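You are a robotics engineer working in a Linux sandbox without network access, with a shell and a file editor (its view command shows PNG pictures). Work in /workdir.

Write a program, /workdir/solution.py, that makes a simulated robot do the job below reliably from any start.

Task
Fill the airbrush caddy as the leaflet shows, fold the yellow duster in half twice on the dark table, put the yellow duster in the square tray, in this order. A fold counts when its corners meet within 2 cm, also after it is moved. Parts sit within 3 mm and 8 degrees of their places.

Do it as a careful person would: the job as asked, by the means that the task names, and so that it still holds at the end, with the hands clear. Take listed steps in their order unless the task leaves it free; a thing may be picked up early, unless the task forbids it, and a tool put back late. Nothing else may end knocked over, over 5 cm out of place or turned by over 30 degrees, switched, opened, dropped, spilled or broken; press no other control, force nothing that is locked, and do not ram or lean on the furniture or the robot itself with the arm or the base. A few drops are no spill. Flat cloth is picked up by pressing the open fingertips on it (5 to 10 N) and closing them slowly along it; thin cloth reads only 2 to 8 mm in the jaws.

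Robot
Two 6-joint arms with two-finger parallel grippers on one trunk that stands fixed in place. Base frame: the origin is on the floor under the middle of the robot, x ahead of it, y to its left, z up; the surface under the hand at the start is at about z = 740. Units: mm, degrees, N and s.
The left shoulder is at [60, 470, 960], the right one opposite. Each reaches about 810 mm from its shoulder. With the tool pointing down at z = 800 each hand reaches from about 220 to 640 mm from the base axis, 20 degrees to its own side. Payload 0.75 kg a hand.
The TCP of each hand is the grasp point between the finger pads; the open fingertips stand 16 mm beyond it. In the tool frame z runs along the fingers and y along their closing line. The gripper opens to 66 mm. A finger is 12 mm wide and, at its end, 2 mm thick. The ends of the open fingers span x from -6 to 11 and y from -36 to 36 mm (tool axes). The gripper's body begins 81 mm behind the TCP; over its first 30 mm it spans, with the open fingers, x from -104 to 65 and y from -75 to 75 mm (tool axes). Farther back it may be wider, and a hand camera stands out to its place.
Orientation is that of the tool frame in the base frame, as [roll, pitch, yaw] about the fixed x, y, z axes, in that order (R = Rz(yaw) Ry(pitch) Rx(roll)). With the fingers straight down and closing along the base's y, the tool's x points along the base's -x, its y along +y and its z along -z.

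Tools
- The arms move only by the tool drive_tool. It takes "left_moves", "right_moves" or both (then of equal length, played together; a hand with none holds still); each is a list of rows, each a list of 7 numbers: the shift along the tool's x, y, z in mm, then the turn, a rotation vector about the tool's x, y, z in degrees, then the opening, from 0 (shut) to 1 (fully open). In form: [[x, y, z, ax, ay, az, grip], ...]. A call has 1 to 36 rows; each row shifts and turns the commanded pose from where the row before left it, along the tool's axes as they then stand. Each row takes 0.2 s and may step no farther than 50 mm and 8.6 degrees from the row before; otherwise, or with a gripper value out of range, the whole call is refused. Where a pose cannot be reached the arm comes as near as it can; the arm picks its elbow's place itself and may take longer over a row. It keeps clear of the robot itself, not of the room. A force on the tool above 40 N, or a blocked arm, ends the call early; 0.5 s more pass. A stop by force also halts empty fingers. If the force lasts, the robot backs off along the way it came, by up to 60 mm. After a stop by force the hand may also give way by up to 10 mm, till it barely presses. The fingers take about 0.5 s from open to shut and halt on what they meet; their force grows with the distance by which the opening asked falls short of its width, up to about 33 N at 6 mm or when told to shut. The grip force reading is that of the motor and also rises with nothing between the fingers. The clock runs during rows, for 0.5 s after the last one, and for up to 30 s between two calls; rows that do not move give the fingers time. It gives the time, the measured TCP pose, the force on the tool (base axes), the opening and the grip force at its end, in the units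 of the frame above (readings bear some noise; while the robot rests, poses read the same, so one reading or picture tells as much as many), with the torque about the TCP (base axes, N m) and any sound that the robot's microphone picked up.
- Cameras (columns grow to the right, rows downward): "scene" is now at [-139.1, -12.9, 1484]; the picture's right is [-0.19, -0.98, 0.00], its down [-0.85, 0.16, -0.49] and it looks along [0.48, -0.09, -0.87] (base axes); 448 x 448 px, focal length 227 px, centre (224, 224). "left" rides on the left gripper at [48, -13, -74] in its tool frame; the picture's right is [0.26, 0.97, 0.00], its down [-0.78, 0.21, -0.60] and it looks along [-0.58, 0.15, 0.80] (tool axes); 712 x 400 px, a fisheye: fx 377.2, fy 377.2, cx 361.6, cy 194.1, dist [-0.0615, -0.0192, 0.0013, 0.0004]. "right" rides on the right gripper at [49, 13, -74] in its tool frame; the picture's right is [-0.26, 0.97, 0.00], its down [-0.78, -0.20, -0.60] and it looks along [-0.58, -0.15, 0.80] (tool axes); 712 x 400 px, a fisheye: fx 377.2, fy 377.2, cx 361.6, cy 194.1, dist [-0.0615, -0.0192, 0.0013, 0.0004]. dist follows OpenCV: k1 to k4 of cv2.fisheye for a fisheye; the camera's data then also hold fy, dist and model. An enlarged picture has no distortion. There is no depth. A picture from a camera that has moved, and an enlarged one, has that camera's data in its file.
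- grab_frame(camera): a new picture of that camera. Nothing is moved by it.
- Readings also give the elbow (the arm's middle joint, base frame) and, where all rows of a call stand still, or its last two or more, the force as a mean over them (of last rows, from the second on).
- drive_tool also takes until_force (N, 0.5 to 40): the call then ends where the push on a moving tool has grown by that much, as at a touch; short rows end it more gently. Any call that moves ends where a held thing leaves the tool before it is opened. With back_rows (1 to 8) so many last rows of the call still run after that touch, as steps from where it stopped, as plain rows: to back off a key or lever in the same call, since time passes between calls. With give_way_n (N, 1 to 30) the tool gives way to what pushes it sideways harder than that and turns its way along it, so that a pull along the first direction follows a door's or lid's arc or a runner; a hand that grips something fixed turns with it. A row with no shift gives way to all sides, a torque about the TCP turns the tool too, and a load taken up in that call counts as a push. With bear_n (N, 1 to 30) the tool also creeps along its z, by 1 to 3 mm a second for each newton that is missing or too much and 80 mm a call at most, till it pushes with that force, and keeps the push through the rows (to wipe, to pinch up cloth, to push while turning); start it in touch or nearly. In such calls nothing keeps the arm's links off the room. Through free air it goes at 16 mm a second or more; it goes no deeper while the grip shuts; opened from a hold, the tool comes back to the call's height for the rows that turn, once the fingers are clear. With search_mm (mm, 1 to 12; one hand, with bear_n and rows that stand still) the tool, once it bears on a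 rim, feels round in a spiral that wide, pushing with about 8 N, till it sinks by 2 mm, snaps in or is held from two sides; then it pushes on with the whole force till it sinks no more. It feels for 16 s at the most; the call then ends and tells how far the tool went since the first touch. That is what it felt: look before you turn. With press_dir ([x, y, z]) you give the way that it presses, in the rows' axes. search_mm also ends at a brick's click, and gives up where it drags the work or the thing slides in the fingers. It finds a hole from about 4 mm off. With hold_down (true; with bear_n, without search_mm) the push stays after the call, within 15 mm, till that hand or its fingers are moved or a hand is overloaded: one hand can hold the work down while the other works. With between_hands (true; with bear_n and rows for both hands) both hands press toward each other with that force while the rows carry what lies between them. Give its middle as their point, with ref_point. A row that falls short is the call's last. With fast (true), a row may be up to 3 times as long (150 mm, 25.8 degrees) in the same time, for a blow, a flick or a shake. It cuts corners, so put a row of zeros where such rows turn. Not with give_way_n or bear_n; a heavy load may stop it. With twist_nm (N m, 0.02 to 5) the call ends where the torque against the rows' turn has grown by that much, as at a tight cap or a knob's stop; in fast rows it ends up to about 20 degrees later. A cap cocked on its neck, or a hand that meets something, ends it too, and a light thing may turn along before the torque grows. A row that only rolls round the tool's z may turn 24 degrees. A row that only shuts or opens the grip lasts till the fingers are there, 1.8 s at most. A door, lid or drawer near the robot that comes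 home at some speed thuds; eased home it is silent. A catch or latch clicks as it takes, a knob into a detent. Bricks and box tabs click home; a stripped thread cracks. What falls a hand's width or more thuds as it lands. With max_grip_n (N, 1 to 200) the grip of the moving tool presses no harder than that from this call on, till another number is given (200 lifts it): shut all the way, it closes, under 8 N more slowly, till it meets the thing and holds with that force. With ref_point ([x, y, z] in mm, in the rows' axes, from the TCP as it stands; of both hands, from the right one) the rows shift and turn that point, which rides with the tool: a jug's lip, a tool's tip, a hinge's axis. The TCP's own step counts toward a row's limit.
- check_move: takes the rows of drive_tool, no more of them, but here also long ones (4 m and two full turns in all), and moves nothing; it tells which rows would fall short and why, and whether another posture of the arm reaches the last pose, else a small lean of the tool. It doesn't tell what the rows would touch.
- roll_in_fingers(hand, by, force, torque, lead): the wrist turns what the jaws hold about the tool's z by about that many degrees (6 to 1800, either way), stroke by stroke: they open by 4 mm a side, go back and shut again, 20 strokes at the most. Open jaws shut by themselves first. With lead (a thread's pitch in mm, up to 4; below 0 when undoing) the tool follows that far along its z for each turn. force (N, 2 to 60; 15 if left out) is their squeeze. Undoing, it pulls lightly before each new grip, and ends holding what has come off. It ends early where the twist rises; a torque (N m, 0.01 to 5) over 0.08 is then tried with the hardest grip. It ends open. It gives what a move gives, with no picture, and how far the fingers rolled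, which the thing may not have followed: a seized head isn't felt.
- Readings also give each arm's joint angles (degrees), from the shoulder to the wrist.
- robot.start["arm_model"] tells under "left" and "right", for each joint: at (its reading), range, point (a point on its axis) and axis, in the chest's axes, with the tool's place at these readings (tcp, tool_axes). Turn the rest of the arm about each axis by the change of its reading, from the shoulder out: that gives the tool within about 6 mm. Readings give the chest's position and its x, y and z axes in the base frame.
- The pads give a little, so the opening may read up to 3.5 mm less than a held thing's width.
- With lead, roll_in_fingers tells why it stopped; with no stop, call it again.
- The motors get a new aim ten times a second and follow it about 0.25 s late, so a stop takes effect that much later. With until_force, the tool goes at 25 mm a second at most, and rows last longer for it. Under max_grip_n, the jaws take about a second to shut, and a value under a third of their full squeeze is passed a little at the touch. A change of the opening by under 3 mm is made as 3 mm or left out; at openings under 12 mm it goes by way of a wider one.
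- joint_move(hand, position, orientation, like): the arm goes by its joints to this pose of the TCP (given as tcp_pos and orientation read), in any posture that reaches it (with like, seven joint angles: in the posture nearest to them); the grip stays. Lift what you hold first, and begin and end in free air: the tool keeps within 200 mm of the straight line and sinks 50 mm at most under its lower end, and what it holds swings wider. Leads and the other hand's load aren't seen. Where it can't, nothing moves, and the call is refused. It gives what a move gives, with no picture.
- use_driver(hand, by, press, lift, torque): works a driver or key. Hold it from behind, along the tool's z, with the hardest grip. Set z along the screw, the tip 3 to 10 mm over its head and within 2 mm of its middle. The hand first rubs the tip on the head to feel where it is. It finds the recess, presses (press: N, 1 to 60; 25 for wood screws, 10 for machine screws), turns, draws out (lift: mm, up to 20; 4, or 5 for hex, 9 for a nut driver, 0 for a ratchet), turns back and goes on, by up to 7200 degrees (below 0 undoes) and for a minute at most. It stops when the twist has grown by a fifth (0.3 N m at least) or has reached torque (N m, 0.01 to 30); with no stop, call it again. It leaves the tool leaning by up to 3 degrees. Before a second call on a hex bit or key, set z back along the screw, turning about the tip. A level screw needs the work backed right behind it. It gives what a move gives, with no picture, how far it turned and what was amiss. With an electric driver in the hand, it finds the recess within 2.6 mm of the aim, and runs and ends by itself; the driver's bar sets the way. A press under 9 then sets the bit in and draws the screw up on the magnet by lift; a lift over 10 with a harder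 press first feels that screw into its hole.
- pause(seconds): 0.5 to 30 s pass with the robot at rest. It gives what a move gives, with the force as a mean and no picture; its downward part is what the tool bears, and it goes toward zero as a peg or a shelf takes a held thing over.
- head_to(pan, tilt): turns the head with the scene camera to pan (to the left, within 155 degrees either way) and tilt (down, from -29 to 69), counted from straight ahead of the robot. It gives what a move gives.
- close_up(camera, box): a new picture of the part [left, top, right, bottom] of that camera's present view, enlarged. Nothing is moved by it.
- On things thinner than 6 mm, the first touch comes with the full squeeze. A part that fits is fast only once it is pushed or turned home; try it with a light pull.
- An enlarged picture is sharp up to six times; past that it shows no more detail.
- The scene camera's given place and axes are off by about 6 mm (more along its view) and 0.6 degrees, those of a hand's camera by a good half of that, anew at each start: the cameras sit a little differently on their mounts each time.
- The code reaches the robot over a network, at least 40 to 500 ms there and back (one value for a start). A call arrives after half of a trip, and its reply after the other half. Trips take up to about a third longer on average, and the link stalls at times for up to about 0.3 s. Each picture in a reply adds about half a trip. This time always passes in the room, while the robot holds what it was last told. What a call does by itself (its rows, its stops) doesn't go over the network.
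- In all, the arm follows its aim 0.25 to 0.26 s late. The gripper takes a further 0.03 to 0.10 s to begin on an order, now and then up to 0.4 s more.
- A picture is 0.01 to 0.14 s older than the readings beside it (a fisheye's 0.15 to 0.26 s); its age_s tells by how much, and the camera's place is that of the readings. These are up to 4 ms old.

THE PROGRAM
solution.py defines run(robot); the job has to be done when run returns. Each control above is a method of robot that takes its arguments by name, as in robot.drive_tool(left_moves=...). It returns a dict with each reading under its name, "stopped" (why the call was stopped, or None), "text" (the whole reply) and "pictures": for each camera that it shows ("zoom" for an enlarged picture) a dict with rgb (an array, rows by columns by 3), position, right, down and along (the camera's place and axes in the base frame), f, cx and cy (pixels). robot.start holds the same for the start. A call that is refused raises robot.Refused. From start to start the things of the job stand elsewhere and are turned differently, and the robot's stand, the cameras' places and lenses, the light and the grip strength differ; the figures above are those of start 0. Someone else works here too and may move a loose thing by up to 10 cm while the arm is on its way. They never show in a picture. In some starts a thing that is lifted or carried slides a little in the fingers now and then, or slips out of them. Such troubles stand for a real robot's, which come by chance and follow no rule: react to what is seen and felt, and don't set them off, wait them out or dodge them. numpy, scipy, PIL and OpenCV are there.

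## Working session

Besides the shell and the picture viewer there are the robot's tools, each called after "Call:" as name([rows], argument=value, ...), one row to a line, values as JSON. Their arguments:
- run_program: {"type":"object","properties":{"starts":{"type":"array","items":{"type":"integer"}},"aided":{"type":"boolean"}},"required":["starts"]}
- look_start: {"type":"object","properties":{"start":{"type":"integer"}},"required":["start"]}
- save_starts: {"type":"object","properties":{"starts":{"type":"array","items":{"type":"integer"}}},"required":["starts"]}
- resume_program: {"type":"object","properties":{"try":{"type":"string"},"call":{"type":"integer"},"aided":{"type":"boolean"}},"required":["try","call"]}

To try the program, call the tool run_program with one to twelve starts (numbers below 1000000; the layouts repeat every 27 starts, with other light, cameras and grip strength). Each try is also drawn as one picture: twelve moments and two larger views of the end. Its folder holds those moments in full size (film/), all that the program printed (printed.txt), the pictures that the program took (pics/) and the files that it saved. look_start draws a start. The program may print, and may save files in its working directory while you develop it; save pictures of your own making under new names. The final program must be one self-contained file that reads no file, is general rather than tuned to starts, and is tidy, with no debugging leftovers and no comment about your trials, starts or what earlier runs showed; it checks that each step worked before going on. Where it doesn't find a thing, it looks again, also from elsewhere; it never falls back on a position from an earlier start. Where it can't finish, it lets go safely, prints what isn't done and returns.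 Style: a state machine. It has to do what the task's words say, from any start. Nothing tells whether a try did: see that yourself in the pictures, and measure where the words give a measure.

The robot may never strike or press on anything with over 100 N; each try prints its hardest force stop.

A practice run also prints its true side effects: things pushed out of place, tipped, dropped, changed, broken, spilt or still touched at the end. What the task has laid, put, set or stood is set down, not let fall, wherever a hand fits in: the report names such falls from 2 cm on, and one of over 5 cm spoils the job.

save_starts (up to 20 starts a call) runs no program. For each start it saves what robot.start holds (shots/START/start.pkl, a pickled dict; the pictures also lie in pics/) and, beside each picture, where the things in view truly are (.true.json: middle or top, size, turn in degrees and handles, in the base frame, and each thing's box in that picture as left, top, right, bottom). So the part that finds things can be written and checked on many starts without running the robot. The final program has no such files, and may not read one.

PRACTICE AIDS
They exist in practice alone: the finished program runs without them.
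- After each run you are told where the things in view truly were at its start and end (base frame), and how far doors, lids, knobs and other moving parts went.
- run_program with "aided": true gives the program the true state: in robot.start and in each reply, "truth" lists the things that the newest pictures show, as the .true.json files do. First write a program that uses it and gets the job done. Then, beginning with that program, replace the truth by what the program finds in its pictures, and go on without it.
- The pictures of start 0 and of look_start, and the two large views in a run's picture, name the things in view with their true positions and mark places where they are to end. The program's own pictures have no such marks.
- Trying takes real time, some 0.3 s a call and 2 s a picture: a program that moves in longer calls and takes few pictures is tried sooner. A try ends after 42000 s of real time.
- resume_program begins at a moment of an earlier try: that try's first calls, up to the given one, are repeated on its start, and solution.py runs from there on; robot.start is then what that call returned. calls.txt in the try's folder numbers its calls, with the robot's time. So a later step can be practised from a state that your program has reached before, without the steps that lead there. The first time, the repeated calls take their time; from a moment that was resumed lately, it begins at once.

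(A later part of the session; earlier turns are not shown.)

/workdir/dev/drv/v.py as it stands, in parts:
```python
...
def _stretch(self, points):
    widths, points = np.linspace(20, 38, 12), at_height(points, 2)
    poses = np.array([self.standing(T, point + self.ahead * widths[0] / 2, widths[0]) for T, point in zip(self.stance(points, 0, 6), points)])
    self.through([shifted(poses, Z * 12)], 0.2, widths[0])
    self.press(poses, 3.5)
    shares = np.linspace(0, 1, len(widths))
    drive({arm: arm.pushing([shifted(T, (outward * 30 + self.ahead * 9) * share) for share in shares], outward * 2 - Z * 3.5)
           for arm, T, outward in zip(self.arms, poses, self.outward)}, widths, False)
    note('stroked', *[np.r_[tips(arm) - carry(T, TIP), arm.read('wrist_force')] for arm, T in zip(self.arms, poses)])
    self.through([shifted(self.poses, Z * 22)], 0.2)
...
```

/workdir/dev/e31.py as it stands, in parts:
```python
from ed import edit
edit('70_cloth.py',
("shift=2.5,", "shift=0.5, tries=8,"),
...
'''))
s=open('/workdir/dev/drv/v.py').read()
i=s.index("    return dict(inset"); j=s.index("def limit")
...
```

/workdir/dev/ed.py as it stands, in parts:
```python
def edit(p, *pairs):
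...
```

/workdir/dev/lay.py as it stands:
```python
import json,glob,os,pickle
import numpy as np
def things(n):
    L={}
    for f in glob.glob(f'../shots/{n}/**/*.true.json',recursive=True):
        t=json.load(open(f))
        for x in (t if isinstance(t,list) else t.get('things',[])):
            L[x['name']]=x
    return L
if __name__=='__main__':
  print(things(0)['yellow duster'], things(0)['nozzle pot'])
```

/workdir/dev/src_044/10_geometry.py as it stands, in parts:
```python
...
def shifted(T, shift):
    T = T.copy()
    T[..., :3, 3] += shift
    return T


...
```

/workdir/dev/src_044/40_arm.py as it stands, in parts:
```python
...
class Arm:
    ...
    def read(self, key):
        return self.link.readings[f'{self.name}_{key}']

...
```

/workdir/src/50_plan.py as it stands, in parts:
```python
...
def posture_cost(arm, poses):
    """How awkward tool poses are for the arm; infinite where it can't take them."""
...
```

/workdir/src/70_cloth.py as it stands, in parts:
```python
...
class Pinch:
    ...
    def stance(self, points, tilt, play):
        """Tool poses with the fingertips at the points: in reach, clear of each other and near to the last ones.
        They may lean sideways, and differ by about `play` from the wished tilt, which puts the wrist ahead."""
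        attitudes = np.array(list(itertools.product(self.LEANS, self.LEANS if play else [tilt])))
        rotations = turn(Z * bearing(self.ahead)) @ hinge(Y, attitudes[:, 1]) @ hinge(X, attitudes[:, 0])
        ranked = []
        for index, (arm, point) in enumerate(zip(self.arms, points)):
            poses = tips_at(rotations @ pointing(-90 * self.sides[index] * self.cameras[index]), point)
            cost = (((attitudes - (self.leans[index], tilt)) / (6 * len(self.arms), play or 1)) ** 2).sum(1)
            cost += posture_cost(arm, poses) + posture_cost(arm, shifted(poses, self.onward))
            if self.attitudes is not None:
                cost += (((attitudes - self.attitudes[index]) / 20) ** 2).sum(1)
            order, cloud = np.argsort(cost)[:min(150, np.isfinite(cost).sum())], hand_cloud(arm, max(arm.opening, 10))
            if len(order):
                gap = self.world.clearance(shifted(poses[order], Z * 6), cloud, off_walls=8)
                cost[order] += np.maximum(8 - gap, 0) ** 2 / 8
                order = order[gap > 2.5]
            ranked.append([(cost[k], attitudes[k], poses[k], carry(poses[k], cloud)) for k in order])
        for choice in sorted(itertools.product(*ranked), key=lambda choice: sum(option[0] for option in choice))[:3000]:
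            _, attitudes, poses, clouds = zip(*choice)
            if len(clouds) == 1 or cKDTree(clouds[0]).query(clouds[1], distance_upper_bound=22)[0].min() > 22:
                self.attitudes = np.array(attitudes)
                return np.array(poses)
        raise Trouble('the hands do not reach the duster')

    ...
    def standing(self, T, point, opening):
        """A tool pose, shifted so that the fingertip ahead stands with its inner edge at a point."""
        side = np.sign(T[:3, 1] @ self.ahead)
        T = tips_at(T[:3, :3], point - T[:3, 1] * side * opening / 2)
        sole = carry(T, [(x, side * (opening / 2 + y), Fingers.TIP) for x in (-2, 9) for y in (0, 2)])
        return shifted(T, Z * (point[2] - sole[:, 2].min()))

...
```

```bash
cd /workdir/dev; python - <<'EOF'
from ed import edit
edit('70_cloth.py',("""        for index, (arm, point) in enumerate(zip(self.arms, points)):
            poses = tips_at""","""        for index, (arm, point, onward) in enumerate(zip(self.arms, points, self.onward + 0 * points)):
            poses = tips_at"""),("posture_cost(arm, shifted(poses, self.onward))","posture_cost(arm, shifted(poses, onward))"))
s=open('drv/v.py').read()
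s=s.replace("""    poses = np.array([self.standing(T, point + self.ahead * widths[0] / 2, widths[0]) for T, point in zip(self.stance(points, 0, 6), points)])
""","""    self.onward = self.outward * 34 + self.ahead * 12 + Z * 20
    poses = np.array([self.standing(T, point + self.ahead * widths[0] / 2, widths[0]) for T, point in zip(self.stance(points, 0, 6), points)])
    self.onward = Z * 5
""")
open('drv/v.py','w').write(s)
EOF
python build.py util c11 v; for f in A B; do echo $f; python dry8.py "Pinch.left_behind=lambda *a:0; View.visible=lambda s,p,o:np.ones(len(p),bool); G['_V'].update(f1='$f',st='hang')" 0,1,2,3,4,6,8,9,18,21,26 | cut -c1-130; done; python - <<'EOF'
from lay import *
for n in range(27):
    T=things(n); d=T['yellow duster']; import numpy as np
    c=np.mean(d['own_corners'],0) if 'own_corners' in d else d
    on=[k for k,t in T.items() if k!='yellow duster' and 'middle' in t and abs(np.array(t['middle'][:2])-c[:2]).max()<160 and t['middle'][2]>740 and k not in('dark table',)]
    print(n,c[:2].round(),on)
EOF
```

```text
3041 lines
A
0 (422, -174) [20,0,[10,46,-35],[-2,32,133]][24,-16,4,0] v[-29,188,166] | [-4,[-17,33,161]][-4,0] v[218,196] | [0,[9,81,-50]][0,0]
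FAIL the hands do not reach the duster fold_once3009 _stretch2970 stance2261
1 (472, -124) FAIL the hands do not reach the duster fold_once3009 _stretch2970 stance2261 | [20,4,[14,45,-45],[-6,45,138]][28,-16
FAIL the hands do not reach the duster fold_once3009 _stretch2970 stance2261
2 (472, -74) FAIL the hands do not reach the duster fold_once3009 _stretch2970 stance2261 | [20,4,[17,38,-52],[-5,50,142]][28,-16,
FAIL the hands do not reach the duster fold_once3009 _stretch2970 stance2261
3 (472, -174) FAIL the hands do not reach the duster fold_once3009 _stretch2970 stance2261 | [20,4,[11,53,-39],[-6,40,133]][28,-16
4 (422, -74) [20,4,[17,33,-48],[-5,46,147]][24,-16,4,0] v[-31,183,166] | [-4,[-17,33,161]][-4,0] v[218,196] | [0,[9,81,-50]][0,0] 
6 (422, -24) [16,4,[14,33,-49],[-4,51,150]][20,-16,4,0] v[-33,183,166] | [-4,[-17,34,161]][-4,0] v[218,196] | [0,[9,82,-49]][0,0] 
8 (522, 26) [16,4,[17,40,-63],[-4,68,143]][24,-8,24,8] v[-34,183,188] | [-4,[-12,45,151]][-4,0] v[218,224] | [16,[17,72,-54]][16,0
9 (472, -24) [20,4,[21,34,-60],[-4,55,145]][24,-16,8,0] v[-31,183,169] | [-4,[-16,35,157]][-4,0] v[218,196] | [0,[9,83,-50]][0,0] 
18 (422, 27) [16,4,[18,29,-57],[-4,58,153]][16,-4,8,4] v[-33,183,160] | [-4,[-16,40,162]][-4,0] v[218,196] | [4,[11,84,-45]][4,0] 
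21 (422, -124) [20,4,[13,39,-41],[-6,41,143]][24,-16,4,0] v[-30,183,166] | [-4,[-17,33,161]][-4,0] v[218,196] | [0,[9,81,-50]][0,0
FAIL the hands do not reach the duster fold_once3009 _stretch2970 stance2261
26 (522, -124) FAIL the hands do not reach the duster fold_once3009 _stretch2970 stance2261 | [20,4,[15,50,-52],[-5,53,134]][28,-2
B
0 (422, -174) [20,0,[10,46,-35],[-2,32,133]][24,-16,4,0] v[-29,188,166] | [-4,[-17,33,161]][-4,0] v[218,196] | [0,[9,81,-50]][0,0]
1 (472, -124) [20,4,[14,45,-45],[-6,45,138]][28,-16,4,0] v[-31,183,169] | [-4,[-16,34,156]][-4,0] v[218,196] | [0,[9,82,-50]][0,0]
2 (472, -74) [20,4,[17,38,-52],[-5,50,142]][28,-16,4,0] v[-31,183,169] | [-4,[-16,34,156]][-4,0] v[218,196] | [0,[9,82,-50]][0,0] 
3 (472, -174) [20,4,[11,53,-39],[-6,40,133]][28,-16,4,0] v[-31,183,169] | [-4,[-16,34,156]][-4,0] v[218,196] | [0,[9,82,-50]][0,0]
4 (422, -74) [20,4,[17,33,-48],[-5,46,147]][24,-16,4,0] v[-31,183,166] | [-4,[-17,33,161]][-4,0] v[218,196] | [0,[9,81,-50]][0,0] 
6 (422, -24) [16,4,[14,33,-49],[-4,51,150]][20,-16,4,0] v[-33,183,166] | [-4,[-17,34,161]][-4,0] v[218,196] | [0,[9,82,-49]][0,0] 
FAIL the hands do not reach the duster fold_once3012 _astride2984 stance2261
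8 (522, 26) FAIL the hands do not reach the duster fold_once3012 _astride2984 stance2261 | [16,4,[17,40,-63],[-4,68,143]][24,-8,24
9 (472, -24) [20,4,[21,34,-60],[-4,55,145]][24,-16,8,0] v[-31,183,169] | [-4,[-16,35,157]][-4,0] v[218,196] | [0,[9,83,-50]][0,0] 
18 (422, 27) [16,4,[18,29,-57],[-4,58,153]][16,-4,8,4] v[-33,183,160] | [-4,[-16,40,162]][-4,0] v[218,196] | [4,[11,84,-45]][4,0] 
21 (422, -124) [20,4,[13,39,-41],[-6,41,143]][24,-16,4,0] v[-30,183,166] | [-4,[-17,33,161]][-4,0] v[218,196] | [0,[9,81,-50]][0,0
FAIL a pose is out of reach fold_once3012 _astride2990 pushing1447 route1351
26 (522, -124) FAIL a pose is out of reach fold_once3012 _astride2990 pushing1447 route1351 | [20,4,[15,50,-52],[-5,53,134]][28,-2
0 [ 426. -176.] []
1 [ 476. -126.] []
2 [476. -76.] []
3 [ 476. -176.] []
4 [426. -76.] []
5 [526. -26.] []
6 [426. -26.] []
7 [476. -76.] []
8 [526.  24.] []
9 [476. -26.] []
10 [ 526. -126.] []
11 [526. -26.] []
12 [426. -26.] []
13 [476. -26.] []
14 [426. -26.] []
15 [ 476. -176.] []
16 [ 480. -146.] []
17 [526.  24.] []
18 [426.  24.] []
19 [ 526. -126.] []
20 [426. -26.] []
21 [ 426. -126.] []
22 [ 426. -126.] []
23 [ 426. -126.] []
24 [ 426. -126.] []
25 [476. -76.] []
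26 [538. -99.] []
```

Call:
run_program(starts=[6808,6831,6859,6891,6914,6944,6984,7002,7028,7068,7096,7111], aided=true)

```text
start 6808: the program ran to its end; ended at 617 s after 245 calls; force stops 0; side effects: none; picture: runs/045_start6808/film.png
truly, at the start (base frame, mm): airbrush middle [317.0, 230.0, 756.0], turned -90.0 degrees; red paint bottle middle [498.0, 13.0, 772.0], turned -20.0 degrees; yellow paint bottle middle [405.0, 8.0, 772.0], turned 119.0 degrees; blue paint bottle middle [423.0, 69.0, 772.0], turned 170.0 degrees; green paint bottle middle [265.0, 248.0, 771.0], turned -6.0 degrees; cleaner bottle middle [322.0, 115.0, 784.0], turned 62.0 degrees; large colour cup middle [412.0, 200.0, 765.0], turned 35.0 degrees; small colour cup middle [266.0, 77.0, 753.0], turned 106.0 degrees; moisture trap middle [327.0, 406.0, 762.0], turned -132.0 degrees; brass hose coupler middle [356.0, 4.0, 756.0], turned 89.0 degrees; nozzle pot middle [404.0, 150.0, 764.0], turned -168.0 degrees; needle oil bottle middle [458.0, 404.0, 761.0], turned -77.0 degrees; yellow duster middle [422.0, -74.0, 741.0], its own corners [[555.0, -210.0, 741.0], [559.0, 50.0, 741.0], [296.0, 57.0, 741.0], [292.0, -203.0, 741.0]], 100% lying open; dark table top [500.0, -50.0, 740.0], turned -90.0 degrees; square tray top [421.0, -345.0, 744.0], turned 90.0 degrees; airbrush project board middle [461.0, 240.0, 745.0], turned -90.0 degrees
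truly, at the end (base frame, mm): airbrush middle [317.0, 230.0, 756.0], turned -90.0 degrees; red paint bottle middle [601.0, 283.0, 790.0], turned 10.0 degrees; yellow paint bottle middle [601.0, 236.0, 790.0], turned 149.0 degrees; blue paint bottle middle [602.0, 189.0, 790.0], turned -150.0 degrees; green paint bottle middle [265.0, 248.0, 771.0], turned -6.0 degrees; cleaner bottle middle [322.0, 115.0, 784.0], turned 62.0 degrees; large colour cup middle [412.0, 200.0, 765.0], turned 35.0 degrees; small colour cup middle [556.0, 295.0, 772.0], turned 135.0 degrees; moisture trap middle [327.0, 406.0, 762.0], turned -132.0 degrees; brass hose coupler middle [556.0, 215.0, 774.0], turned 102.0 degrees; nozzle pot middle [404.0, 150.0, 764.0], turned -168.0 degrees; yellow duster middle [419.0, -351.0, 754.0], its own corners [[364.0, -314.0, 745.0], [352.0, -304.0, 755.0], [348.0, -304.0, 755.0], [385.0, -303.0, 748.0]], 24% lying open; dark table top [500.0, -50.0, 740.0], turned -90.0 degrees; square tray top [421.0, -345.0, 744.0], turned 90.0 degrees; square tray middle [421.0, -345.0, 751.0], turned -90.0 degrees
Not done: the airbrush is not in the caddy; the moisture trap is not in the caddy; the small colour cup is not in the caddy; the large colour cup is not in the caddy; the needle oil bottle is not in the caddy; the nozzle pot is not in the caddy; the brass hose coupler is not in the caddy; the cleaner bottle is not in the caddy; the green paint bottle is not in the caddy; the blue paint bottle is not in the caddy; the yellow paint bottle is not in the caddy; the red paint bottle is not in the caddy

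start 6831: the program ran to its end; ended at 543 s after 218 calls; force stops 0; side effects: none; picture: runs/045_start6831/film.png
truly, at the start (base frame, mm): airbrush middle [317.0, 130.0, 756.0], turned -90.0 degrees; red paint bottle middle [449.0, 233.0, 781.0], turned 158.0 degrees; yellow paint bottle middle [312.0, -1.0, 781.0], turned 14.0 degrees; blue paint bottle middle [399.0, -141.0, 772.0], turned 3.0 degrees; green paint bottle middle [458.0, 307.0, 771.0], turned -106.0 degrees; cleaner bottle middle [391.0, 164.0, 784.0], turned -75.0 degrees; large colour cup middle [366.0, 322.0, 753.0], turned -6.0 degrees; small colour cup middle [342.0, 232.0, 763.0], turned 159.0 degrees; brass hose coupler middle [263.0, 286.0, 755.0], turned -59.0 degrees; nozzle pot middle [499.0, -94.0, 755.0], turned 35.0 degrees; needle oil bottle middle [383.0, 215.0, 771.0], turned 180.0 degrees; yellow duster middle [422.0, -173.0, 741.0], its own corners [[555.0, -310.0, 741.0], [559.0, -49.0, 741.0], [296.0, -42.0, 741.0], [292.0, -303.0, 741.0]], 100% lying open; dark table top [500.0, -150.0, 740.0], turned -90.0 degrees; square tray top [421.0, -445.0, 744.0], turned 90.0 degrees; airbrush project board middle [461.0, 140.0, 745.0], turned -90.0 degrees; airbrush caddy middle [552.0, 140.0, 760.0], turned -90.0 degrees
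truly, at the end (base frame, mm): airbrush middle [317.0, 130.0, 756.0], turned -90.0 degrees; red paint bottle middle [449.0, 233.0, 781.0], turned 158.0 degrees; yellow paint bottle middle [312.0, -1.0, 781.0], turned 14.0 degrees; blue paint bottle middle [602.0, 89.0, 790.0], turned 52.0 degrees; green paint bottle middle [458.0, 307.0, 771.0], turned -106.0 degrees; cleaner bottle middle [391.0, 164.0, 784.0], turned -75.0 degrees; large colour cup middle [366.0, 322.0, 753.0], turned -6.0 degrees; small colour cup middle [342.0, 232.0, 763.0], turned 159.0 degrees; moisture trap middle [533.0, -3.0, 772.0], turned -95.0 degrees; brass hose coupler middle [263.0, 286.0, 755.0], turned -59.0 degrees; nozzle pot middle [555.0, 78.0, 773.0], turned 94.0 degrees; needle oil bottle middle [383.0, 215.0, 771.0], turned 180.0 degrees; yellow duster middle [430.0, -453.0, 750.0], its own corners [[371.0, -386.0, 745.0], [366.0, -387.0, 746.0], [372.0, -388.0, 748.0], [374.0, -400.0, 745.0]], 27% lying open; dark table top [500.0, -150.0, 740.0], turned -90.0 degrees; square tray top [421.0, -445.0, 744.0], turned 90.0 degrees; square tray middle [421.0, -445.0, 751.0], turned -90.0 degrees
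Not done: the airbrush is not in the caddy; the moisture trap is not in the caddy; the small colour cup is not in the caddy; the large colour cup is not in the caddy; the needle oil bottle is not in the caddy; the nozzle pot is not in the caddy; the brass hose coupler is not in the caddy; the cleaner bottle is not in the caddy; the green paint bottle is not in the caddy; the blue paint bottle is not in the caddy; the yellow paint bottle is not in the caddy; the red paint bottle is not in the caddy

start 6859: the program ran to its end; ended at 581 s after 263 calls; force stops 0; side effects: none; picture: runs/045_start6859/film.png
truly, at the start (base frame, mm): airbrush middle [367.0, 180.0, 756.0], turned -90.0 degrees; red paint bottle middle [316.0, 195.0, 771.0], turned 13.0 degrees; yellow paint bottle middle [316.0, 246.0, 771.0], turned 88.0 degrees; blue paint bottle middle [476.0, -34.0, 772.0], turned 122.0 degrees; green paint bottle middle [444.0, 105.0, 781.0], turned -148.0 degrees; cleaner bottle middle [377.0, 46.0, 784.0], turned 100.0 degrees; large colour cup middle [419.0, -16.0, 756.0], turned -78.0 degrees; small colour cup middle [384.0, 356.0, 753.0], turned -165.0 degrees; moisture trap middle [456.0, 150.0, 772.0], turned -75.0 degrees; brass hose coupler middle [429.0, 13.0, 748.0], turned -12.0 degrees; nozzle pot middle [570.0, 43.0, 764.0], turned -48.0 degrees; needle oil bottle middle [451.0, 352.0, 761.0], turned -93.0 degrees; yellow duster middle [472.0, -124.0, 741.0], its own corners [[605.0, -260.0, 741.0], [609.0, 0.0, 741.0], [346.0, 7.0, 741.0], [342.0, -253.0, 741.0]], 100% lying open; dark table top [550.0, -100.0, 740.0], turned -90.0 degrees; square tray top [471.0, -395.0, 744.0], turned 90.0 degrees; caddy leaflet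 middle [689.0, -212.0, 885.0], turned -91.0 degrees
truly, at the end (base frame, mm): airbrush middle [367.0, 180.0, 756.0], turned -90.0 degrees; red paint bottle middle [316.0, 195.0, 771.0], turned 13.0 degrees; yellow paint bottle middle [316.0, 246.0, 771.0], turned 88.0 degrees; blue paint bottle middle [651.0, 139.0, 790.0], turned 162.0 degrees; green paint bottle middle [444.0, 105.0, 781.0], turned -148.0 degrees; cleaner bottle middle [651.0, 284.0, 793.0], turned 140.0 degrees; large colour cup middle [604.0, 289.0, 774.0], turned -18.0 degrees; small colour cup middle [384.0, 356.0, 753.0], turned -165.0 degrees; moisture trap middle [456.0, 150.0, 772.0], turned -75.0 degrees; brass hose coupler middle [491.0, 71.0, 765.0], turned 111.0 degrees; nozzle pot middle [606.0, 128.0, 773.0], turned 31.0 degrees; needle oil bottle middle [451.0, 352.0, 761.0], turned -93.0 degrees; yellow duster middle [473.0, -399.0, 751.0], its own corners [[396.0, -340.0, 745.0], [401.0, -346.0, 747.0], [408.0, -348.0, 749.0], [427.0, -334.0, 746.0]], 25% lying open; dark table top [550.0, -100.0, 740.0], turned -90.0 degrees; square tray top [471.0, -395.0, 744.0], turned 90.0 degrees; square tray middle [471.0, -395.0, 751.0], turned -90.0 degrees
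Not done: the airbrush is not in the caddy; the moisture trap is not in the caddy; the small colour cup is not in the caddy; the large colour cup is not in the caddy; the needle oil bottle is not in the caddy; the nozzle pot is not in the caddy; the brass hose coupler is not in the caddy; the cleaner bottle is not in the caddy; the green paint bottle is not in the caddy; the blue paint bottle is not in the caddy; the yellow paint bottle is not in the caddy; the red paint bottle is not in the caddy

start 6891: the program ran to its end; ended at 490 s after 231 calls; force stops 0; side effects: none; picture: runs/045_start6891/film.png
truly, at the start (base frame, mm): airbrush middle [293.0, 366.0, 761.0], turned 73.0 degrees; red paint bottle middle [468.0, 473.0, 752.0], turned -178.0 degrees; yellow paint bottle middle [521.0, 456.0, 771.0], turned 176.0 degrees; blue paint bottle middle [302.0, 251.0, 781.0], turned -114.0 degrees; green paint bottle middle [545.0, 77.0, 773.0], turned 147.0 degrees; cleaner bottle middle [433.0, 314.0, 784.0], turned -84.0 degrees; large colour cup middle [316.0, 142.0, 765.0], turned 34.0 degrees; small colour cup middle [380.0, 417.0, 763.0], turned 47.0 degrees; moisture trap middle [420.0, 482.0, 750.0], turned -2.0 degrees; brass hose coupler middle [350.0, 211.0, 765.0], turned -103.0 degrees; nozzle pot middle [394.0, 57.0, 755.0], turned -60.0 degrees; needle oil bottle middle [421.0, -42.0, 762.0], turned 143.0 degrees; yellow duster middle [422.0, -23.0, 741.0], its own corners [[555.0, -160.0, 741.0], [559.0, 101.0, 741.0], [296.0, 108.0, 741.0], [292.0, -153.0, 741.0]], 100% lying open; dark table top [499.0, 0.0, 740.0], turned -90.0 degrees; square tray top [421.0, -295.0, 744.0], turned 90.0 degrees; airbrush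 project board middle [461.0, 290.0, 745.0], turned -90.0 degrees
truly, at the end (base frame, mm): airbrush middle [293.0, 366.0, 761.0], turned 73.0 degrees; red paint bottle middle [468.0, 473.0, 752.0], turned -178.0 degrees; yellow paint bottle middle [521.0, 456.0, 771.0], turned 176.0 degrees; blue paint bottle middle [302.0, 251.0, 781.0], turned -114.0 degrees; green paint bottle middle [599.0, 193.0, 790.0], turned 166.0 degrees; cleaner bottle middle [433.0, 314.0, 784.0], turned -84.0 degrees; large colour cup middle [554.0, 387.0, 774.0], turned 73.0 degrees; small colour cup middle [380.0, 417.0, 763.0], turned 47.0 degrees; moisture trap middle [420.0, 482.0, 750.0], turned -2.0 degrees; brass hose coupler middle [350.0, 211.0, 765.0], turned -103.0 degrees; nozzle pot middle [555.0, 228.0, 773.0], turned -60.0 degrees; needle oil bottle middle [553.0, 188.0, 780.0], turned -178.0 degrees; yellow duster middle [422.0, -302.0, 750.0], its own corners [[352.0, -239.0, 746.0], [375.0, -250.0, 748.0], [364.0, -245.0, 754.0], [365.0, -237.0, 745.0]], 25% lying open; dark table top [499.0, 0.0, 740.0], turned -90.0 degrees; square tray top [421.0, -295.0, 744.0], turned 90.0 degrees; square tray middle [421.0, -295.0, 751.0], turned -90.0 degrees
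Not done: the airbrush is not in the caddy; the moisture trap is not in the caddy; the small colour cup is not in the caddy; the large colour cup is not in the caddy; the needle oil bottle is not in the caddy; the nozzle pot is not in the caddy; the brass hose coupler is not in the caddy; the cleaner bottle is not in the caddy; the green paint bottle is not in the caddy; the blue paint bottle is not in the caddy; the yellow paint bottle is not in the caddy; the red paint bottle is not in the caddy

start 6914: the program ran to its end; ended at 512 s after 223 calls; force stops 0; side effects: none; picture: runs/045_start6914/film.png
truly, at the start (base frame, mm): airbrush middle [367.0, 230.0, 756.0], turned -90.0 degrees; red paint bottle middle [319.0, 181.0, 771.0], turned 84.0 degrees; yellow paint bottle middle [432.0, 212.0, 781.0], turned 35.0 degrees; blue paint bottle middle [471.0, 9.0, 772.0], turned -12.0 degrees; green paint bottle middle [334.0, 402.0, 771.0], turned -67.0 degrees; cleaner bottle middle [559.0, 452.0, 755.0], turned 0.0 degrees; large colour cup middle [427.0, -1.0, 756.0], turned 179.0 degrees; small colour cup middle [387.0, 380.0, 763.0], turned -174.0 degrees; moisture trap middle [491.0, 156.0, 772.0], turned 22.0 degrees; brass hose coupler middle [478.0, 200.0, 765.0], turned 162.0 degrees; nozzle pot middle [383.0, 59.0, 750.0], turned -178.0 degrees; needle oil bottle middle [319.0, 356.0, 761.0], turned 18.0 degrees; yellow duster middle [472.0, -74.0, 741.0], its own corners [[605.0, -210.0, 741.0], [609.0, 50.0, 741.0], [346.0, 57.0, 741.0], [342.0, -203.0, 741.0]], 100% lying open; dark table top [550.0, -50.0, 740.0], turned -90.0 degrees; square tray top [471.0, -345.0, 744.0], turned 90.0 degrees; airbrush project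 board middle [511.0, 240.0, 745.0], turned -90.0 degrees
truly, at the end (base frame, mm): airbrush middle [367.0, 230.0, 756.0], turned -90.0 degrees; red paint bottle middle [319.0, 181.0, 771.0], turned 84.0 degrees; yellow paint bottle middle [432.0, 212.0, 781.0], turned 35.0 degrees; blue paint bottle middle [651.0, 190.0, 790.0], turned -12.0 degrees; green paint bottle middle [334.0, 402.0, 771.0], turned -67.0 degrees; cleaner bottle middle [559.0, 452.0, 755.0], turned 0.0 degrees; large colour cup middle [604.0, 338.0, 774.0], turned -160.0 degrees; small colour cup middle [387.0, 380.0, 763.0], turned -174.0 degrees; moisture trap middle [491.0, 156.0, 772.0], turned 22.0 degrees; brass hose coupler middle [478.0, 200.0, 765.0], turned 162.0 degrees; nozzle pot middle [428.0, 120.0, 764.0], turned -76.0 degrees; needle oil bottle middle [319.0, 356.0, 761.0], turned 18.0 degrees; yellow duster middle [470.0, -341.0, 754.0], its own corners [[409.0, -293.0, 745.0], [430.0, -285.0, 745.0], [419.0, -277.0, 754.0], [420.0, -302.0, 745.0]], 25% lying open; dark table top [550.0, -50.0, 740.0], turned -90.0 degrees; square tray top [471.0, -345.0, 744.0], turned 90.0 degrees; square tray middle [471.0, -345.0, 751.0], turned -90.0 degrees
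Not done: the airbrush is not in the caddy; the moisture trap is not in the caddy; the small colour cup is not in the caddy; the large colour cup is not in the caddy; the needle oil bottle is not in the caddy; the nozzle pot is not in the caddy; the brass hose coupler is not in the caddy; the cleaner bottle is not in the caddy; the green paint bottle is not in the caddy; the blue paint bottle is not in the caddy; the yellow paint bottle is not in the caddy; the red paint bottle is not in the caddy

start 6944: the program ran to its end; ended at 500 s after 218 calls; force stops 0; side effects: none; picture: runs/045_start6944/film.png
truly, at the start (base frame, mm): airbrush middle [417.0, 280.0, 756.0], turned -90.0 degrees; red paint bottle middle [481.0, 232.0, 781.0], turned -90.0 degrees; yellow paint bottle middle [514.0, 471.0, 752.0], turned 0.0 degrees; blue paint bottle middle [514.0, 158.0, 781.0], turned -157.0 degrees; green paint bottle middle [533.0, 372.0, 781.0], turned -19.0 degrees; cleaner bottle middle [528.0, 244.0, 784.0], turned -23.0 degrees; large colour cup middle [417.0, 156.0, 765.0], turned 58.0 degrees; moisture trap middle [519.0, -6.0, 763.0], turned -55.0 degrees; brass hose coupler middle [418.0, 435.0, 765.0], turned 90.0 degrees; nozzle pot middle [366.0, 432.0, 754.0], turned 104.0 degrees; needle oil bottle middle [354.0, 298.0, 761.0], turned 44.0 degrees; yellow duster middle [522.0, -24.0, 741.0], its own corners [[655.0, -160.0, 741.0], [659.0, 100.0, 741.0], [396.0, 107.0, 741.0], [392.0, -153.0, 741.0]], 100% lying open; dark table top [600.0, 0.0, 740.0], turned -90.0 degrees; square tray top [521.0, -295.0, 744.0], turned 90.0 degrees; square tray middle [521.0, -295.0, 751.0], turned -90.0 degrees; airbrush project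 board middle [561.0, 290.0, 745.0], turned -90.0 degrees
truly, at the end (base frame, mm): airbrush middle [417.0, 280.0, 756.0], turned -90.0 degrees; red paint bottle middle [481.0, 232.0, 781.0], turned -90.0 degrees; yellow paint bottle middle [514.0, 471.0, 752.0], turned 0.0 degrees; blue paint bottle middle [514.0, 158.0, 781.0], turned -157.0 degrees; green paint bottle middle [533.0, 372.0, 781.0], turned -19.0 degrees; cleaner bottle middle [528.0, 244.0, 784.0], turned -23.0 degrees; large colour cup middle [417.0, 156.0, 765.0], turned 58.0 degrees; moisture trap middle [656.0, 304.0, 781.0], turned -55.0 degrees; brass hose coupler middle [418.0, 435.0, 765.0], turned 90.0 degrees; nozzle pot middle [366.0, 432.0, 754.0], turned 104.0 degrees; needle oil bottle middle [354.0, 298.0, 761.0], turned 44.0 degrees; yellow duster middle [522.0, -296.0, 750.0], its own corners [[458.0, -231.0, 745.0], [457.0, -230.0, 746.0], [464.0, -234.0, 751.0], [464.0, -244.0, 745.0]], 26% lying open; dark table top [600.0, 0.0, 740.0], turned -90.0 degrees; square tray top [521.0, -295.0, 744.0], turned 90.0 degrees; square tray middle [521.0, -295.0, 751.0], turned -90.0 degrees
Not done: the airbrush is not in the caddy; the moisture trap is not in the caddy; the small colour cup is not in the caddy; the large colour cup is not in the caddy; the needle oil bottle is not in the caddy; the nozzle pot is not in the caddy; the brass hose coupler is not in the caddy; the cleaner bottle is not in the caddy; the green paint bottle is not in the caddy; the blue paint bottle is not in the caddy; the yellow paint bottle is not in the caddy; the red paint bottle is not in the caddy

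start 6984: the program ran to its end; ended at 429 s after 192 calls; force stops 0; side effects: none; picture: runs/045_start6984/film.png
truly, at the start (base frame, mm): airbrush middle [317.0, 330.0, 756.0], turned -90.0 degrees; red paint bottle middle [480.0, 44.0, 772.0], turned -36.0 degrees; yellow paint bottle middle [273.0, 446.0, 771.0], turned -77.0 degrees; blue paint bottle middle [278.0, 490.0, 771.0], turned 6.0 degrees; green paint bottle middle [381.0, 398.0, 781.0], turned -90.0 degrees; cleaner bottle middle [395.0, 286.0, 784.0], turned 175.0 degrees; large colour cup middle [421.0, 218.0, 765.0], turned -87.0 degrees; small colour cup middle [494.0, 193.0, 763.0], turned -126.0 degrees; moisture trap middle [450.0, 417.0, 772.0], turned -36.0 degrees; brass hose coupler middle [301.0, 208.0, 765.0], turned 42.0 degrees; nozzle pot middle [524.0, 137.0, 756.0], turned -26.0 degrees; needle oil bottle middle [323.0, 489.0, 771.0], turned -45.0 degrees; yellow duster middle [422.0, 27.0, 741.0], its own corners [[555.0, -110.0, 741.0], [559.0, 151.0, 741.0], [296.0, 158.0, 741.0], [292.0, -103.0, 741.0]], 100% lying open; dark table top [499.0, 50.0, 740.0], turned -90.0 degrees; square tray top [421.0, -245.0, 744.0], turned 90.0 degrees; square tray middle [421.0, -245.0, 751.0], turned -90.0 degrees
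truly, at the end (base frame, mm): airbrush middle [317.0, 330.0, 756.0], turned -90.0 degrees; red paint bottle middle [602.0, 382.0, 790.0], turned -6.0 degrees; yellow paint bottle middle [273.0, 446.0, 771.0], turned -77.0 degrees; blue paint bottle middle [278.0, 490.0, 771.0], turned 6.0 degrees; green paint bottle middle [381.0, 398.0, 781.0], turned -90.0 degrees; cleaner bottle middle [395.0, 286.0, 784.0], turned 175.0 degrees; large colour cup middle [421.0, 218.0, 765.0], turned -87.0 degrees; small colour cup middle [494.0, 193.0, 763.0], turned -126.0 degrees; moisture trap middle [450.0, 417.0, 772.0], turned -36.0 degrees; brass hose coupler middle [301.0, 208.0, 765.0], turned 42.0 degrees; nozzle pot middle [556.0, 279.0, 773.0], turned 15.0 degrees; needle oil bottle middle [323.0, 489.0, 771.0], turned -45.0 degrees; yellow duster middle [427.0, -249.0, 753.0], its own corners [[364.0, -190.0, 745.0], [374.0, -180.0, 745.0], [372.0, -181.0, 751.0], [382.0, -206.0, 745.0]], 26% lying open; dark table top [499.0, 50.0, 740.0], turned -90.0 degrees; square tray top [421.0, -245.0, 744.0], turned 90.0 degrees; airbrush project board middle [461.0, 340.0, 745.0], turned -90.0 degrees
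Not done: the airbrush is not in the caddy; the moisture trap is not in the caddy; the small colour cup is not in the caddy; the large colour cup is not in the caddy; the needle oil bottle is not in the caddy; the nozzle pot is not in the caddy; the brass hose coupler is not in the caddy; the cleaner bottle is not in the caddy; the green paint bottle is not in the caddy; the blue paint bottle is not in the caddy; the yellow paint bottle is not in the caddy; the red paint bottle is not in the caddy

start 7002: the program ran to its end; ended at 601 s after 253 calls; force stops 0; side effects: none; picture: runs/045_start7002/film.png
truly, at the start (base frame, mm): airbrush middle [367.0, 280.0, 756.0], turned -90.0 degrees; red paint bottle middle [457.0, 21.0, 772.0], turned -84.0 degrees; yellow paint bottle middle [348.0, 454.0, 771.0], turned 22.0 degrees; blue paint bottle middle [578.0, 48.0, 772.0], turned 101.0 degrees; green paint bottle middle [343.0, 403.0, 781.0], turned -169.0 degrees; cleaner bottle middle [441.0, 305.0, 784.0], turned 92.0 degrees; large colour cup middle [458.0, 417.0, 765.0], turned -55.0 degrees; small colour cup middle [389.0, 63.0, 754.0], turned -71.0 degrees; moisture trap middle [430.0, 216.0, 772.0], turned 159.0 degrees; brass hose coupler middle [507.0, 80.0, 756.0], turned 180.0 degrees; nozzle pot middle [439.0, 364.0, 764.0], turned -116.0 degrees; needle oil bottle middle [527.0, 462.0, 748.0], turned 0.0 degrees; yellow duster middle [472.0, -23.0, 741.0], its own corners [[605.0, -160.0, 741.0], [609.0, 101.0, 741.0], [346.0, 108.0, 741.0], [342.0, -153.0, 741.0]], 100% lying open; dark table top [549.0, 0.0, 740.0], turned -90.0 degrees; square tray top [471.0, -295.0, 744.0], turned 90.0 degrees; airbrush project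 board middle [511.0, 290.0, 745.0], turned -90.0 degrees
truly, at the end (base frame, mm): airbrush middle [367.0, 280.0, 756.0], turned -90.0 degrees; red paint bottle middle [652.0, 333.0, 790.0], turned -43.0 degrees; yellow paint bottle middle [348.0, 454.0, 771.0], turned 22.0 degrees; blue paint bottle middle [652.0, 239.0, 790.0], turned 61.0 degrees; green paint bottle middle [343.0, 403.0, 781.0], turned -169.0 degrees; cleaner bottle middle [441.0, 305.0, 784.0], turned 92.0 degrees; large colour cup middle [458.0, 417.0, 765.0], turned -55.0 degrees; small colour cup middle [605.0, 345.0, 772.0], turned -30.0 degrees; moisture trap middle [430.0, 216.0, 772.0], turned 159.0 degrees; brass hose coupler middle [606.0, 267.0, 774.0], turned -159.0 degrees; nozzle pot middle [439.0, 364.0, 764.0], turned -116.0 degrees; needle oil bottle middle [527.0, 462.0, 748.0], turned 0.0 degrees; yellow duster middle [472.0, -301.0, 750.0], its own corners [[410.0, -228.0, 746.0], [407.0, -243.0, 748.0], [412.0, -249.0, 750.0], [420.0, -234.0, 745.0]], 27% lying open; dark table top [549.0, 0.0, 740.0], turned -90.0 degrees; square tray top [471.0, -295.0, 744.0], turned 90.0 degrees; square tray middle [471.0, -295.0, 751.0], turned -90.0 degrees
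Not done: the airbrush is not in the caddy; the moisture trap is not in the caddy; the small colour cup is not in the caddy; the large colour cup is not in the caddy; the needle oil bottle is not in the caddy; the nozzle pot is not in the caddy; the brass hose coupler is not in the caddy; the cleaner bottle is not in the caddy; the green paint bottle is not in the caddy; the blue paint bottle is not in the caddy; the yellow paint bottle is not in the caddy; the red paint bottle is not in the caddy

start 7028: the program ran to its end; ended at 565 s after 216 calls; force stops 0; side effects: none; picture: runs/045_start7028/film.png
truly, at the start (base frame, mm): airbrush middle [375.0, 286.0, 749.0], turned -106.0 degrees; red paint bottle middle [473.0, 459.0, 781.0], turned 117.0 degrees; yellow paint bottle middle [490.0, 392.0, 781.0], turned 104.0 degrees; blue paint bottle middle [367.0, 432.0, 771.0], turned -125.0 degrees; green paint bottle middle [496.0, 218.0, 781.0], turned 61.0 degrees; cleaner bottle middle [451.0, 127.0, 775.0], turned -111.0 degrees; large colour cup middle [609.0, 507.0, 759.0], turned 78.0 degrees; small colour cup middle [548.0, 417.0, 763.0], turned -55.0 degrees; brass hose coupler middle [413.0, 400.0, 765.0], turned 34.0 degrees; needle oil bottle middle [395.0, 485.0, 771.0], turned -95.0 degrees; yellow duster middle [522.0, 26.0, 741.0], its own corners [[655.0, -110.0, 741.0], [659.0, 150.0, 741.0], [396.0, 157.0, 741.0], [392.0, -103.0, 741.0]], 100% lying open; dark table top [600.0, 50.0, 740.0], turned -90.0 degrees; square tray top [521.0, -245.0, 744.0], turned 90.0 degrees; airbrush project board middle [561.0, 340.0, 745.0], turned -90.0 degrees; airbrush caddy middle [652.0, 340.0, 760.0], turned -90.0 degrees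; square tray middle [521.0, -245.0, 751.0], turned -90.0 degrees
truly, at the end (base frame, mm): airbrush middle [375.0, 286.0, 749.0], turned -106.0 degrees; red paint bottle middle [473.0, 459.0, 781.0], turned 117.0 degrees; yellow paint bottle middle [490.0, 392.0, 781.0], turned 104.0 degrees; blue paint bottle middle [367.0, 432.0, 771.0], turned -125.0 degrees; green paint bottle middle [496.0, 218.0, 781.0], turned 61.0 degrees; cleaner bottle middle [702.0, 434.0, 793.0], turned -51.0 degrees; large colour cup middle [609.0, 507.0, 759.0], turned 78.0 degrees; small colour cup middle [548.0, 417.0, 763.0], turned -55.0 degrees; brass hose coupler middle [413.0, 400.0, 765.0], turned 34.0 degrees; needle oil bottle middle [395.0, 485.0, 771.0], turned -95.0 degrees; yellow duster middle [524.0, -244.0, 754.0], its own corners [[458.0, -185.0, 745.0], [460.0, -183.0, 746.0], [464.0, -186.0, 752.0], [474.0, -200.0, 745.0]], 24% lying open; dark table top [600.0, 50.0, 740.0], turned -90.0 degrees; square tray top [521.0, -245.0, 744.0], turned 90.0 degrees; airbrush project board middle [561.0, 340.0, 745.0], turned -90.0 degrees
Not done: the airbrush is not in the caddy; the moisture trap is not in the caddy; the small colour cup is not in the caddy; the large colour cup is not in the caddy; the needle oil bottle is not in the caddy; the nozzle pot is not in the caddy; the brass hose coupler is not in the caddy; the cleaner bottle is not in the caddy; the green paint bottle is not in the caddy; the blue paint bottle is not in the caddy; the yellow paint bottle is not in the caddy; the red paint bottle is not in the caddy

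start 7068: the program ran to its end; ended at 463 s after 172 calls; force stops 0; side effects: none; picture: runs/045_start7068/film.png
truly, at the start (base frame, mm): airbrush middle [333.0, 358.0, 751.0], turned 14.0 degrees; red paint bottle middle [292.0, 48.0, 781.0], turned -133.0 degrees; yellow paint bottle middle [380.0, 257.0, 781.0], turned -73.0 degrees; blue paint bottle middle [314.0, 147.0, 781.0], turned 77.0 degrees; green paint bottle middle [492.0, 371.0, 752.0], turned 0.0 degrees; cleaner bottle middle [399.0, 126.0, 784.0], turned 5.0 degrees; large colour cup middle [505.0, -98.0, 756.0], turned -148.0 degrees; small colour cup middle [389.0, 190.0, 763.0], turned -154.0 degrees; moisture trap middle [454.0, 240.0, 772.0], turned 170.0 degrees; brass hose coupler middle [433.0, 330.0, 765.0], turned 128.0 degrees; nozzle pot middle [329.0, 234.0, 764.0], turned 174.0 degrees; needle oil bottle middle [453.0, 84.0, 771.0], turned -76.0 degrees; yellow duster middle [422.0, -123.0, 741.0], its own corners [[555.0, -260.0, 741.0], [559.0, 1.0, 741.0], [296.0, 8.0, 741.0], [292.0, -253.0, 741.0]], 100% lying open; dark table top [500.0, -100.0, 740.0], turned -90.0 degrees; square tray top [421.0, -395.0, 744.0], turned 90.0 degrees; airbrush project board middle [461.0, 190.0, 745.0], turned -90.0 degrees
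truly, at the end (base frame, mm): airbrush middle [333.0, 358.0, 751.0], turned 14.0 degrees; red paint bottle middle [292.0, 48.0, 781.0], turned -133.0 degrees; yellow paint bottle middle [380.0, 257.0, 781.0], turned -73.0 degrees; blue paint bottle middle [314.0, 147.0, 781.0], turned 77.0 degrees; green paint bottle middle [492.0, 371.0, 752.0], turned 0.0 degrees; cleaner bottle middle [399.0, 126.0, 784.0], turned 5.0 degrees; small colour cup middle [389.0, 190.0, 763.0], turned -154.0 degrees; moisture trap middle [454.0, 240.0, 772.0], turned 170.0 degrees; nozzle pot middle [329.0, 234.0, 764.0], turned 174.0 degrees; needle oil bottle middle [453.0, 84.0, 771.0], turned -76.0 degrees; yellow duster middle [430.0, -408.0, 750.0], its own corners [[370.0, -340.0, 745.0], [369.0, -344.0, 746.0], [372.0, -347.0, 748.0], [399.0, -334.0, 745.0]], 26% lying open; dark table top [500.0, -100.0, 740.0], turned -90.0 degrees; square tray top [421.0, -395.0, 744.0], turned 90.0 degrees; square tray middle [421.0, -395.0, 751.0], turned -90.0 degrees
Not done: the airbrush is not in the caddy; the moisture trap is not in the caddy; the small colour cup is not in the caddy; the large colour cup is not in the caddy; the needle oil bottle is not in the caddy; the nozzle pot is not in the caddy; the brass hose coupler is not in the caddy; the cleaner bottle is not in the caddy; the green paint bottle is not in the caddy; the blue paint bottle is not in the caddy; the yellow paint bottle is not in the caddy; the red paint bottle is not in the caddy

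start 7096: the program ran to its end; ended at 640 s after 257 calls; force stops 0; side effects: none; picture: runs/045_start7096/film.png
truly, at the start (base frame, mm): airbrush middle [317.0, 180.0, 756.0], turned -90.0 degrees; red paint bottle middle [295.0, 63.0, 781.0], turned 160.0 degrees; yellow paint bottle middle [440.0, -61.0, 772.0], turned 140.0 degrees; blue paint bottle middle [388.0, -41.0, 772.0], turned -177.0 degrees; green paint bottle middle [330.0, 291.0, 781.0], turned -174.0 degrees; cleaner bottle middle [431.0, 378.0, 755.0], turned -5.0 degrees; large colour cup middle [514.0, -34.0, 756.0], turned 119.0 degrees; small colour cup middle [425.0, 220.0, 763.0], turned 179.0 degrees; moisture trap middle [341.0, 5.0, 751.0], turned -177.0 degrees; brass hose coupler middle [437.0, 62.0, 765.0], turned -109.0 degrees; nozzle pot middle [268.0, 328.0, 749.0], turned -111.0 degrees; needle oil bottle middle [392.0, 297.0, 771.0], turned -15.0 degrees; yellow duster middle [422.0, -124.0, 741.0], its own corners [[555.0, -260.0, 741.0], [559.0, 0.0, 741.0], [297.0, 7.0, 741.0], [292.0, -253.0, 741.0]], 100% lying open; dark table top [500.0, -100.0, 740.0], turned -90.0 degrees; square tray top [421.0, -395.0, 744.0], turned 90.0 degrees; airbrush project board middle [461.0, 190.0, 745.0], turned -90.0 degrees
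truly, at the end (base frame, mm): airbrush middle [317.0, 180.0, 756.0], turned -90.0 degrees; red paint bottle middle [295.0, 63.0, 781.0], turned 160.0 degrees; yellow paint bottle middle [602.0, 185.0, 790.0], turned 140.0 degrees; blue paint bottle middle [602.0, 138.0, 790.0], turned -137.0 degrees; green paint bottle middle [330.0, 291.0, 781.0], turned -175.0 degrees; cleaner bottle middle [431.0, 378.0, 755.0], turned -5.0 degrees; small colour cup middle [425.0, 220.0, 763.0], turned 178.0 degrees; moisture trap middle [339.0, 72.0, 772.0], turned -15.0 degrees; brass hose coupler middle [437.0, 62.0, 765.0], turned -109.0 degrees; nozzle pot middle [268.0, 328.0, 749.0], turned -111.0 degrees; needle oil bottle middle [392.0, 297.0, 771.0], turned -16.0 degrees; yellow duster middle [425.0, -399.0, 755.0], its own corners [[373.0, -331.0, 745.0], [373.0, -328.0, 746.0], [374.0, -330.0, 748.0], [392.0, -341.0, 745.0]], 25% lying open; dark table top [500.0, -100.0, 740.0], turned -90.0 degrees; square tray top [421.0, -395.0, 744.0], turned 90.0 degrees; square tray middle [421.0, -395.0, 751.0], turned -90.0 degrees
Not done: the airbrush is not in the caddy; the moisture trap is not in the caddy; the small colour cup is not in the caddy; the large colour cup is not in the caddy; the needle oil bottle is not in the caddy; the nozzle pot is not in the caddy; the brass hose coupler is not in the caddy; the cleaner bottle is not in the caddy; the green paint bottle is not in the caddy; the blue paint bottle is not in the caddy; the yellow paint bottle is not in the caddy; the red paint bottle is not in the caddy

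start 7111: the program ran to its end; ended at 529 s after 239 calls; force stops 0; side effects: none; picture: runs/045_start7111/film.png
truly, at the start (base frame, mm): airbrush middle [382.0, 193.0, 756.0], turned -118.0 degrees; red paint bottle middle [507.0, 251.0, 781.0], turned 44.0 degrees; yellow paint bottle middle [602.0, 337.0, 781.0], turned -176.0 degrees; blue paint bottle middle [496.0, 127.0, 781.0], turned 51.0 degrees; green paint bottle middle [395.0, 87.0, 781.0], turned 95.0 degrees; cleaner bottle middle [460.0, 47.0, 784.0], turned 172.0 degrees; large colour cup middle [542.0, 115.0, 765.0], turned -14.0 degrees; small colour cup middle [454.0, -10.0, 755.0], turned -6.0 degrees; moisture trap middle [529.0, 201.0, 772.0], turned 10.0 degrees; brass hose coupler middle [488.0, -34.0, 756.0], turned 163.0 degrees; nozzle pot middle [610.0, 24.0, 754.0], turned -1.0 degrees; needle oil bottle middle [410.0, 329.0, 771.0], turned 127.0 degrees; yellow duster middle [522.0, -124.0, 741.0], its own corners [[655.0, -260.0, 741.0], [659.0, 0.0, 741.0], [396.0, 7.0, 741.0], [392.0, -253.0, 741.0]], 100% lying open; dark table top [600.0, -100.0, 740.0], turned -90.0 degrees; square tray top [521.0, -395.0, 744.0], turned 90.0 degrees; airbrush project board middle [561.0, 190.0, 745.0], turned -90.0 degrees
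truly, at the end (base frame, mm): airbrush middle [382.0, 193.0, 756.0], turned -118.0 degrees; red paint bottle middle [507.0, 251.0, 781.0], turned 44.0 degrees; yellow paint bottle middle [602.0, 337.0, 781.0], turned -176.0 degrees; blue paint bottle middle [496.0, 127.0, 781.0], turned 51.0 degrees; green paint bottle middle [395.0, 87.0, 781.0], turned 95.0 degrees; cleaner bottle middle [701.0, 284.0, 793.0], turned 142.0 degrees; large colour cup middle [542.0, 115.0, 765.0], turned -14.0 degrees; small colour cup middle [656.0, 244.0, 772.0], turned -7.0 degrees; moisture trap middle [529.0, 201.0, 772.0], turned 10.0 degrees; nozzle pot middle [656.0, 127.0, 773.0], turned -1.0 degrees; needle oil bottle middle [410.0, 329.0, 771.0], turned 127.0 degrees; yellow duster middle [527.0, -401.0, 750.0], its own corners [[455.0, -347.0, 745.0], [454.0, -351.0, 747.0], [457.0, -353.0, 749.0], [462.0, -360.0, 745.0]], 26% lying open; dark table top [600.0, -100.0, 740.0], turned -90.0 degrees; square tray top [521.0, -395.0, 744.0], turned 90.0 degrees; square tray middle [521.0, -395.0, 751.0], turned -90.0 degrees
Not done: the airbrush is not in the caddy; the moisture trap is not in the caddy; the small colour cup is not in the caddy; the large colour cup is not in the caddy; the needle oil bottle is not in the caddy; the nozzle pot is not in the caddy; the brass hose coupler is not in the caddy; the cleaner bottle is not in the caddy; the green paint bottle is not in the caddy; the blue paint bottle is not in the caddy; the yellow paint bottle is not in the caddy; the red paint bottle is not in the caddy
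```

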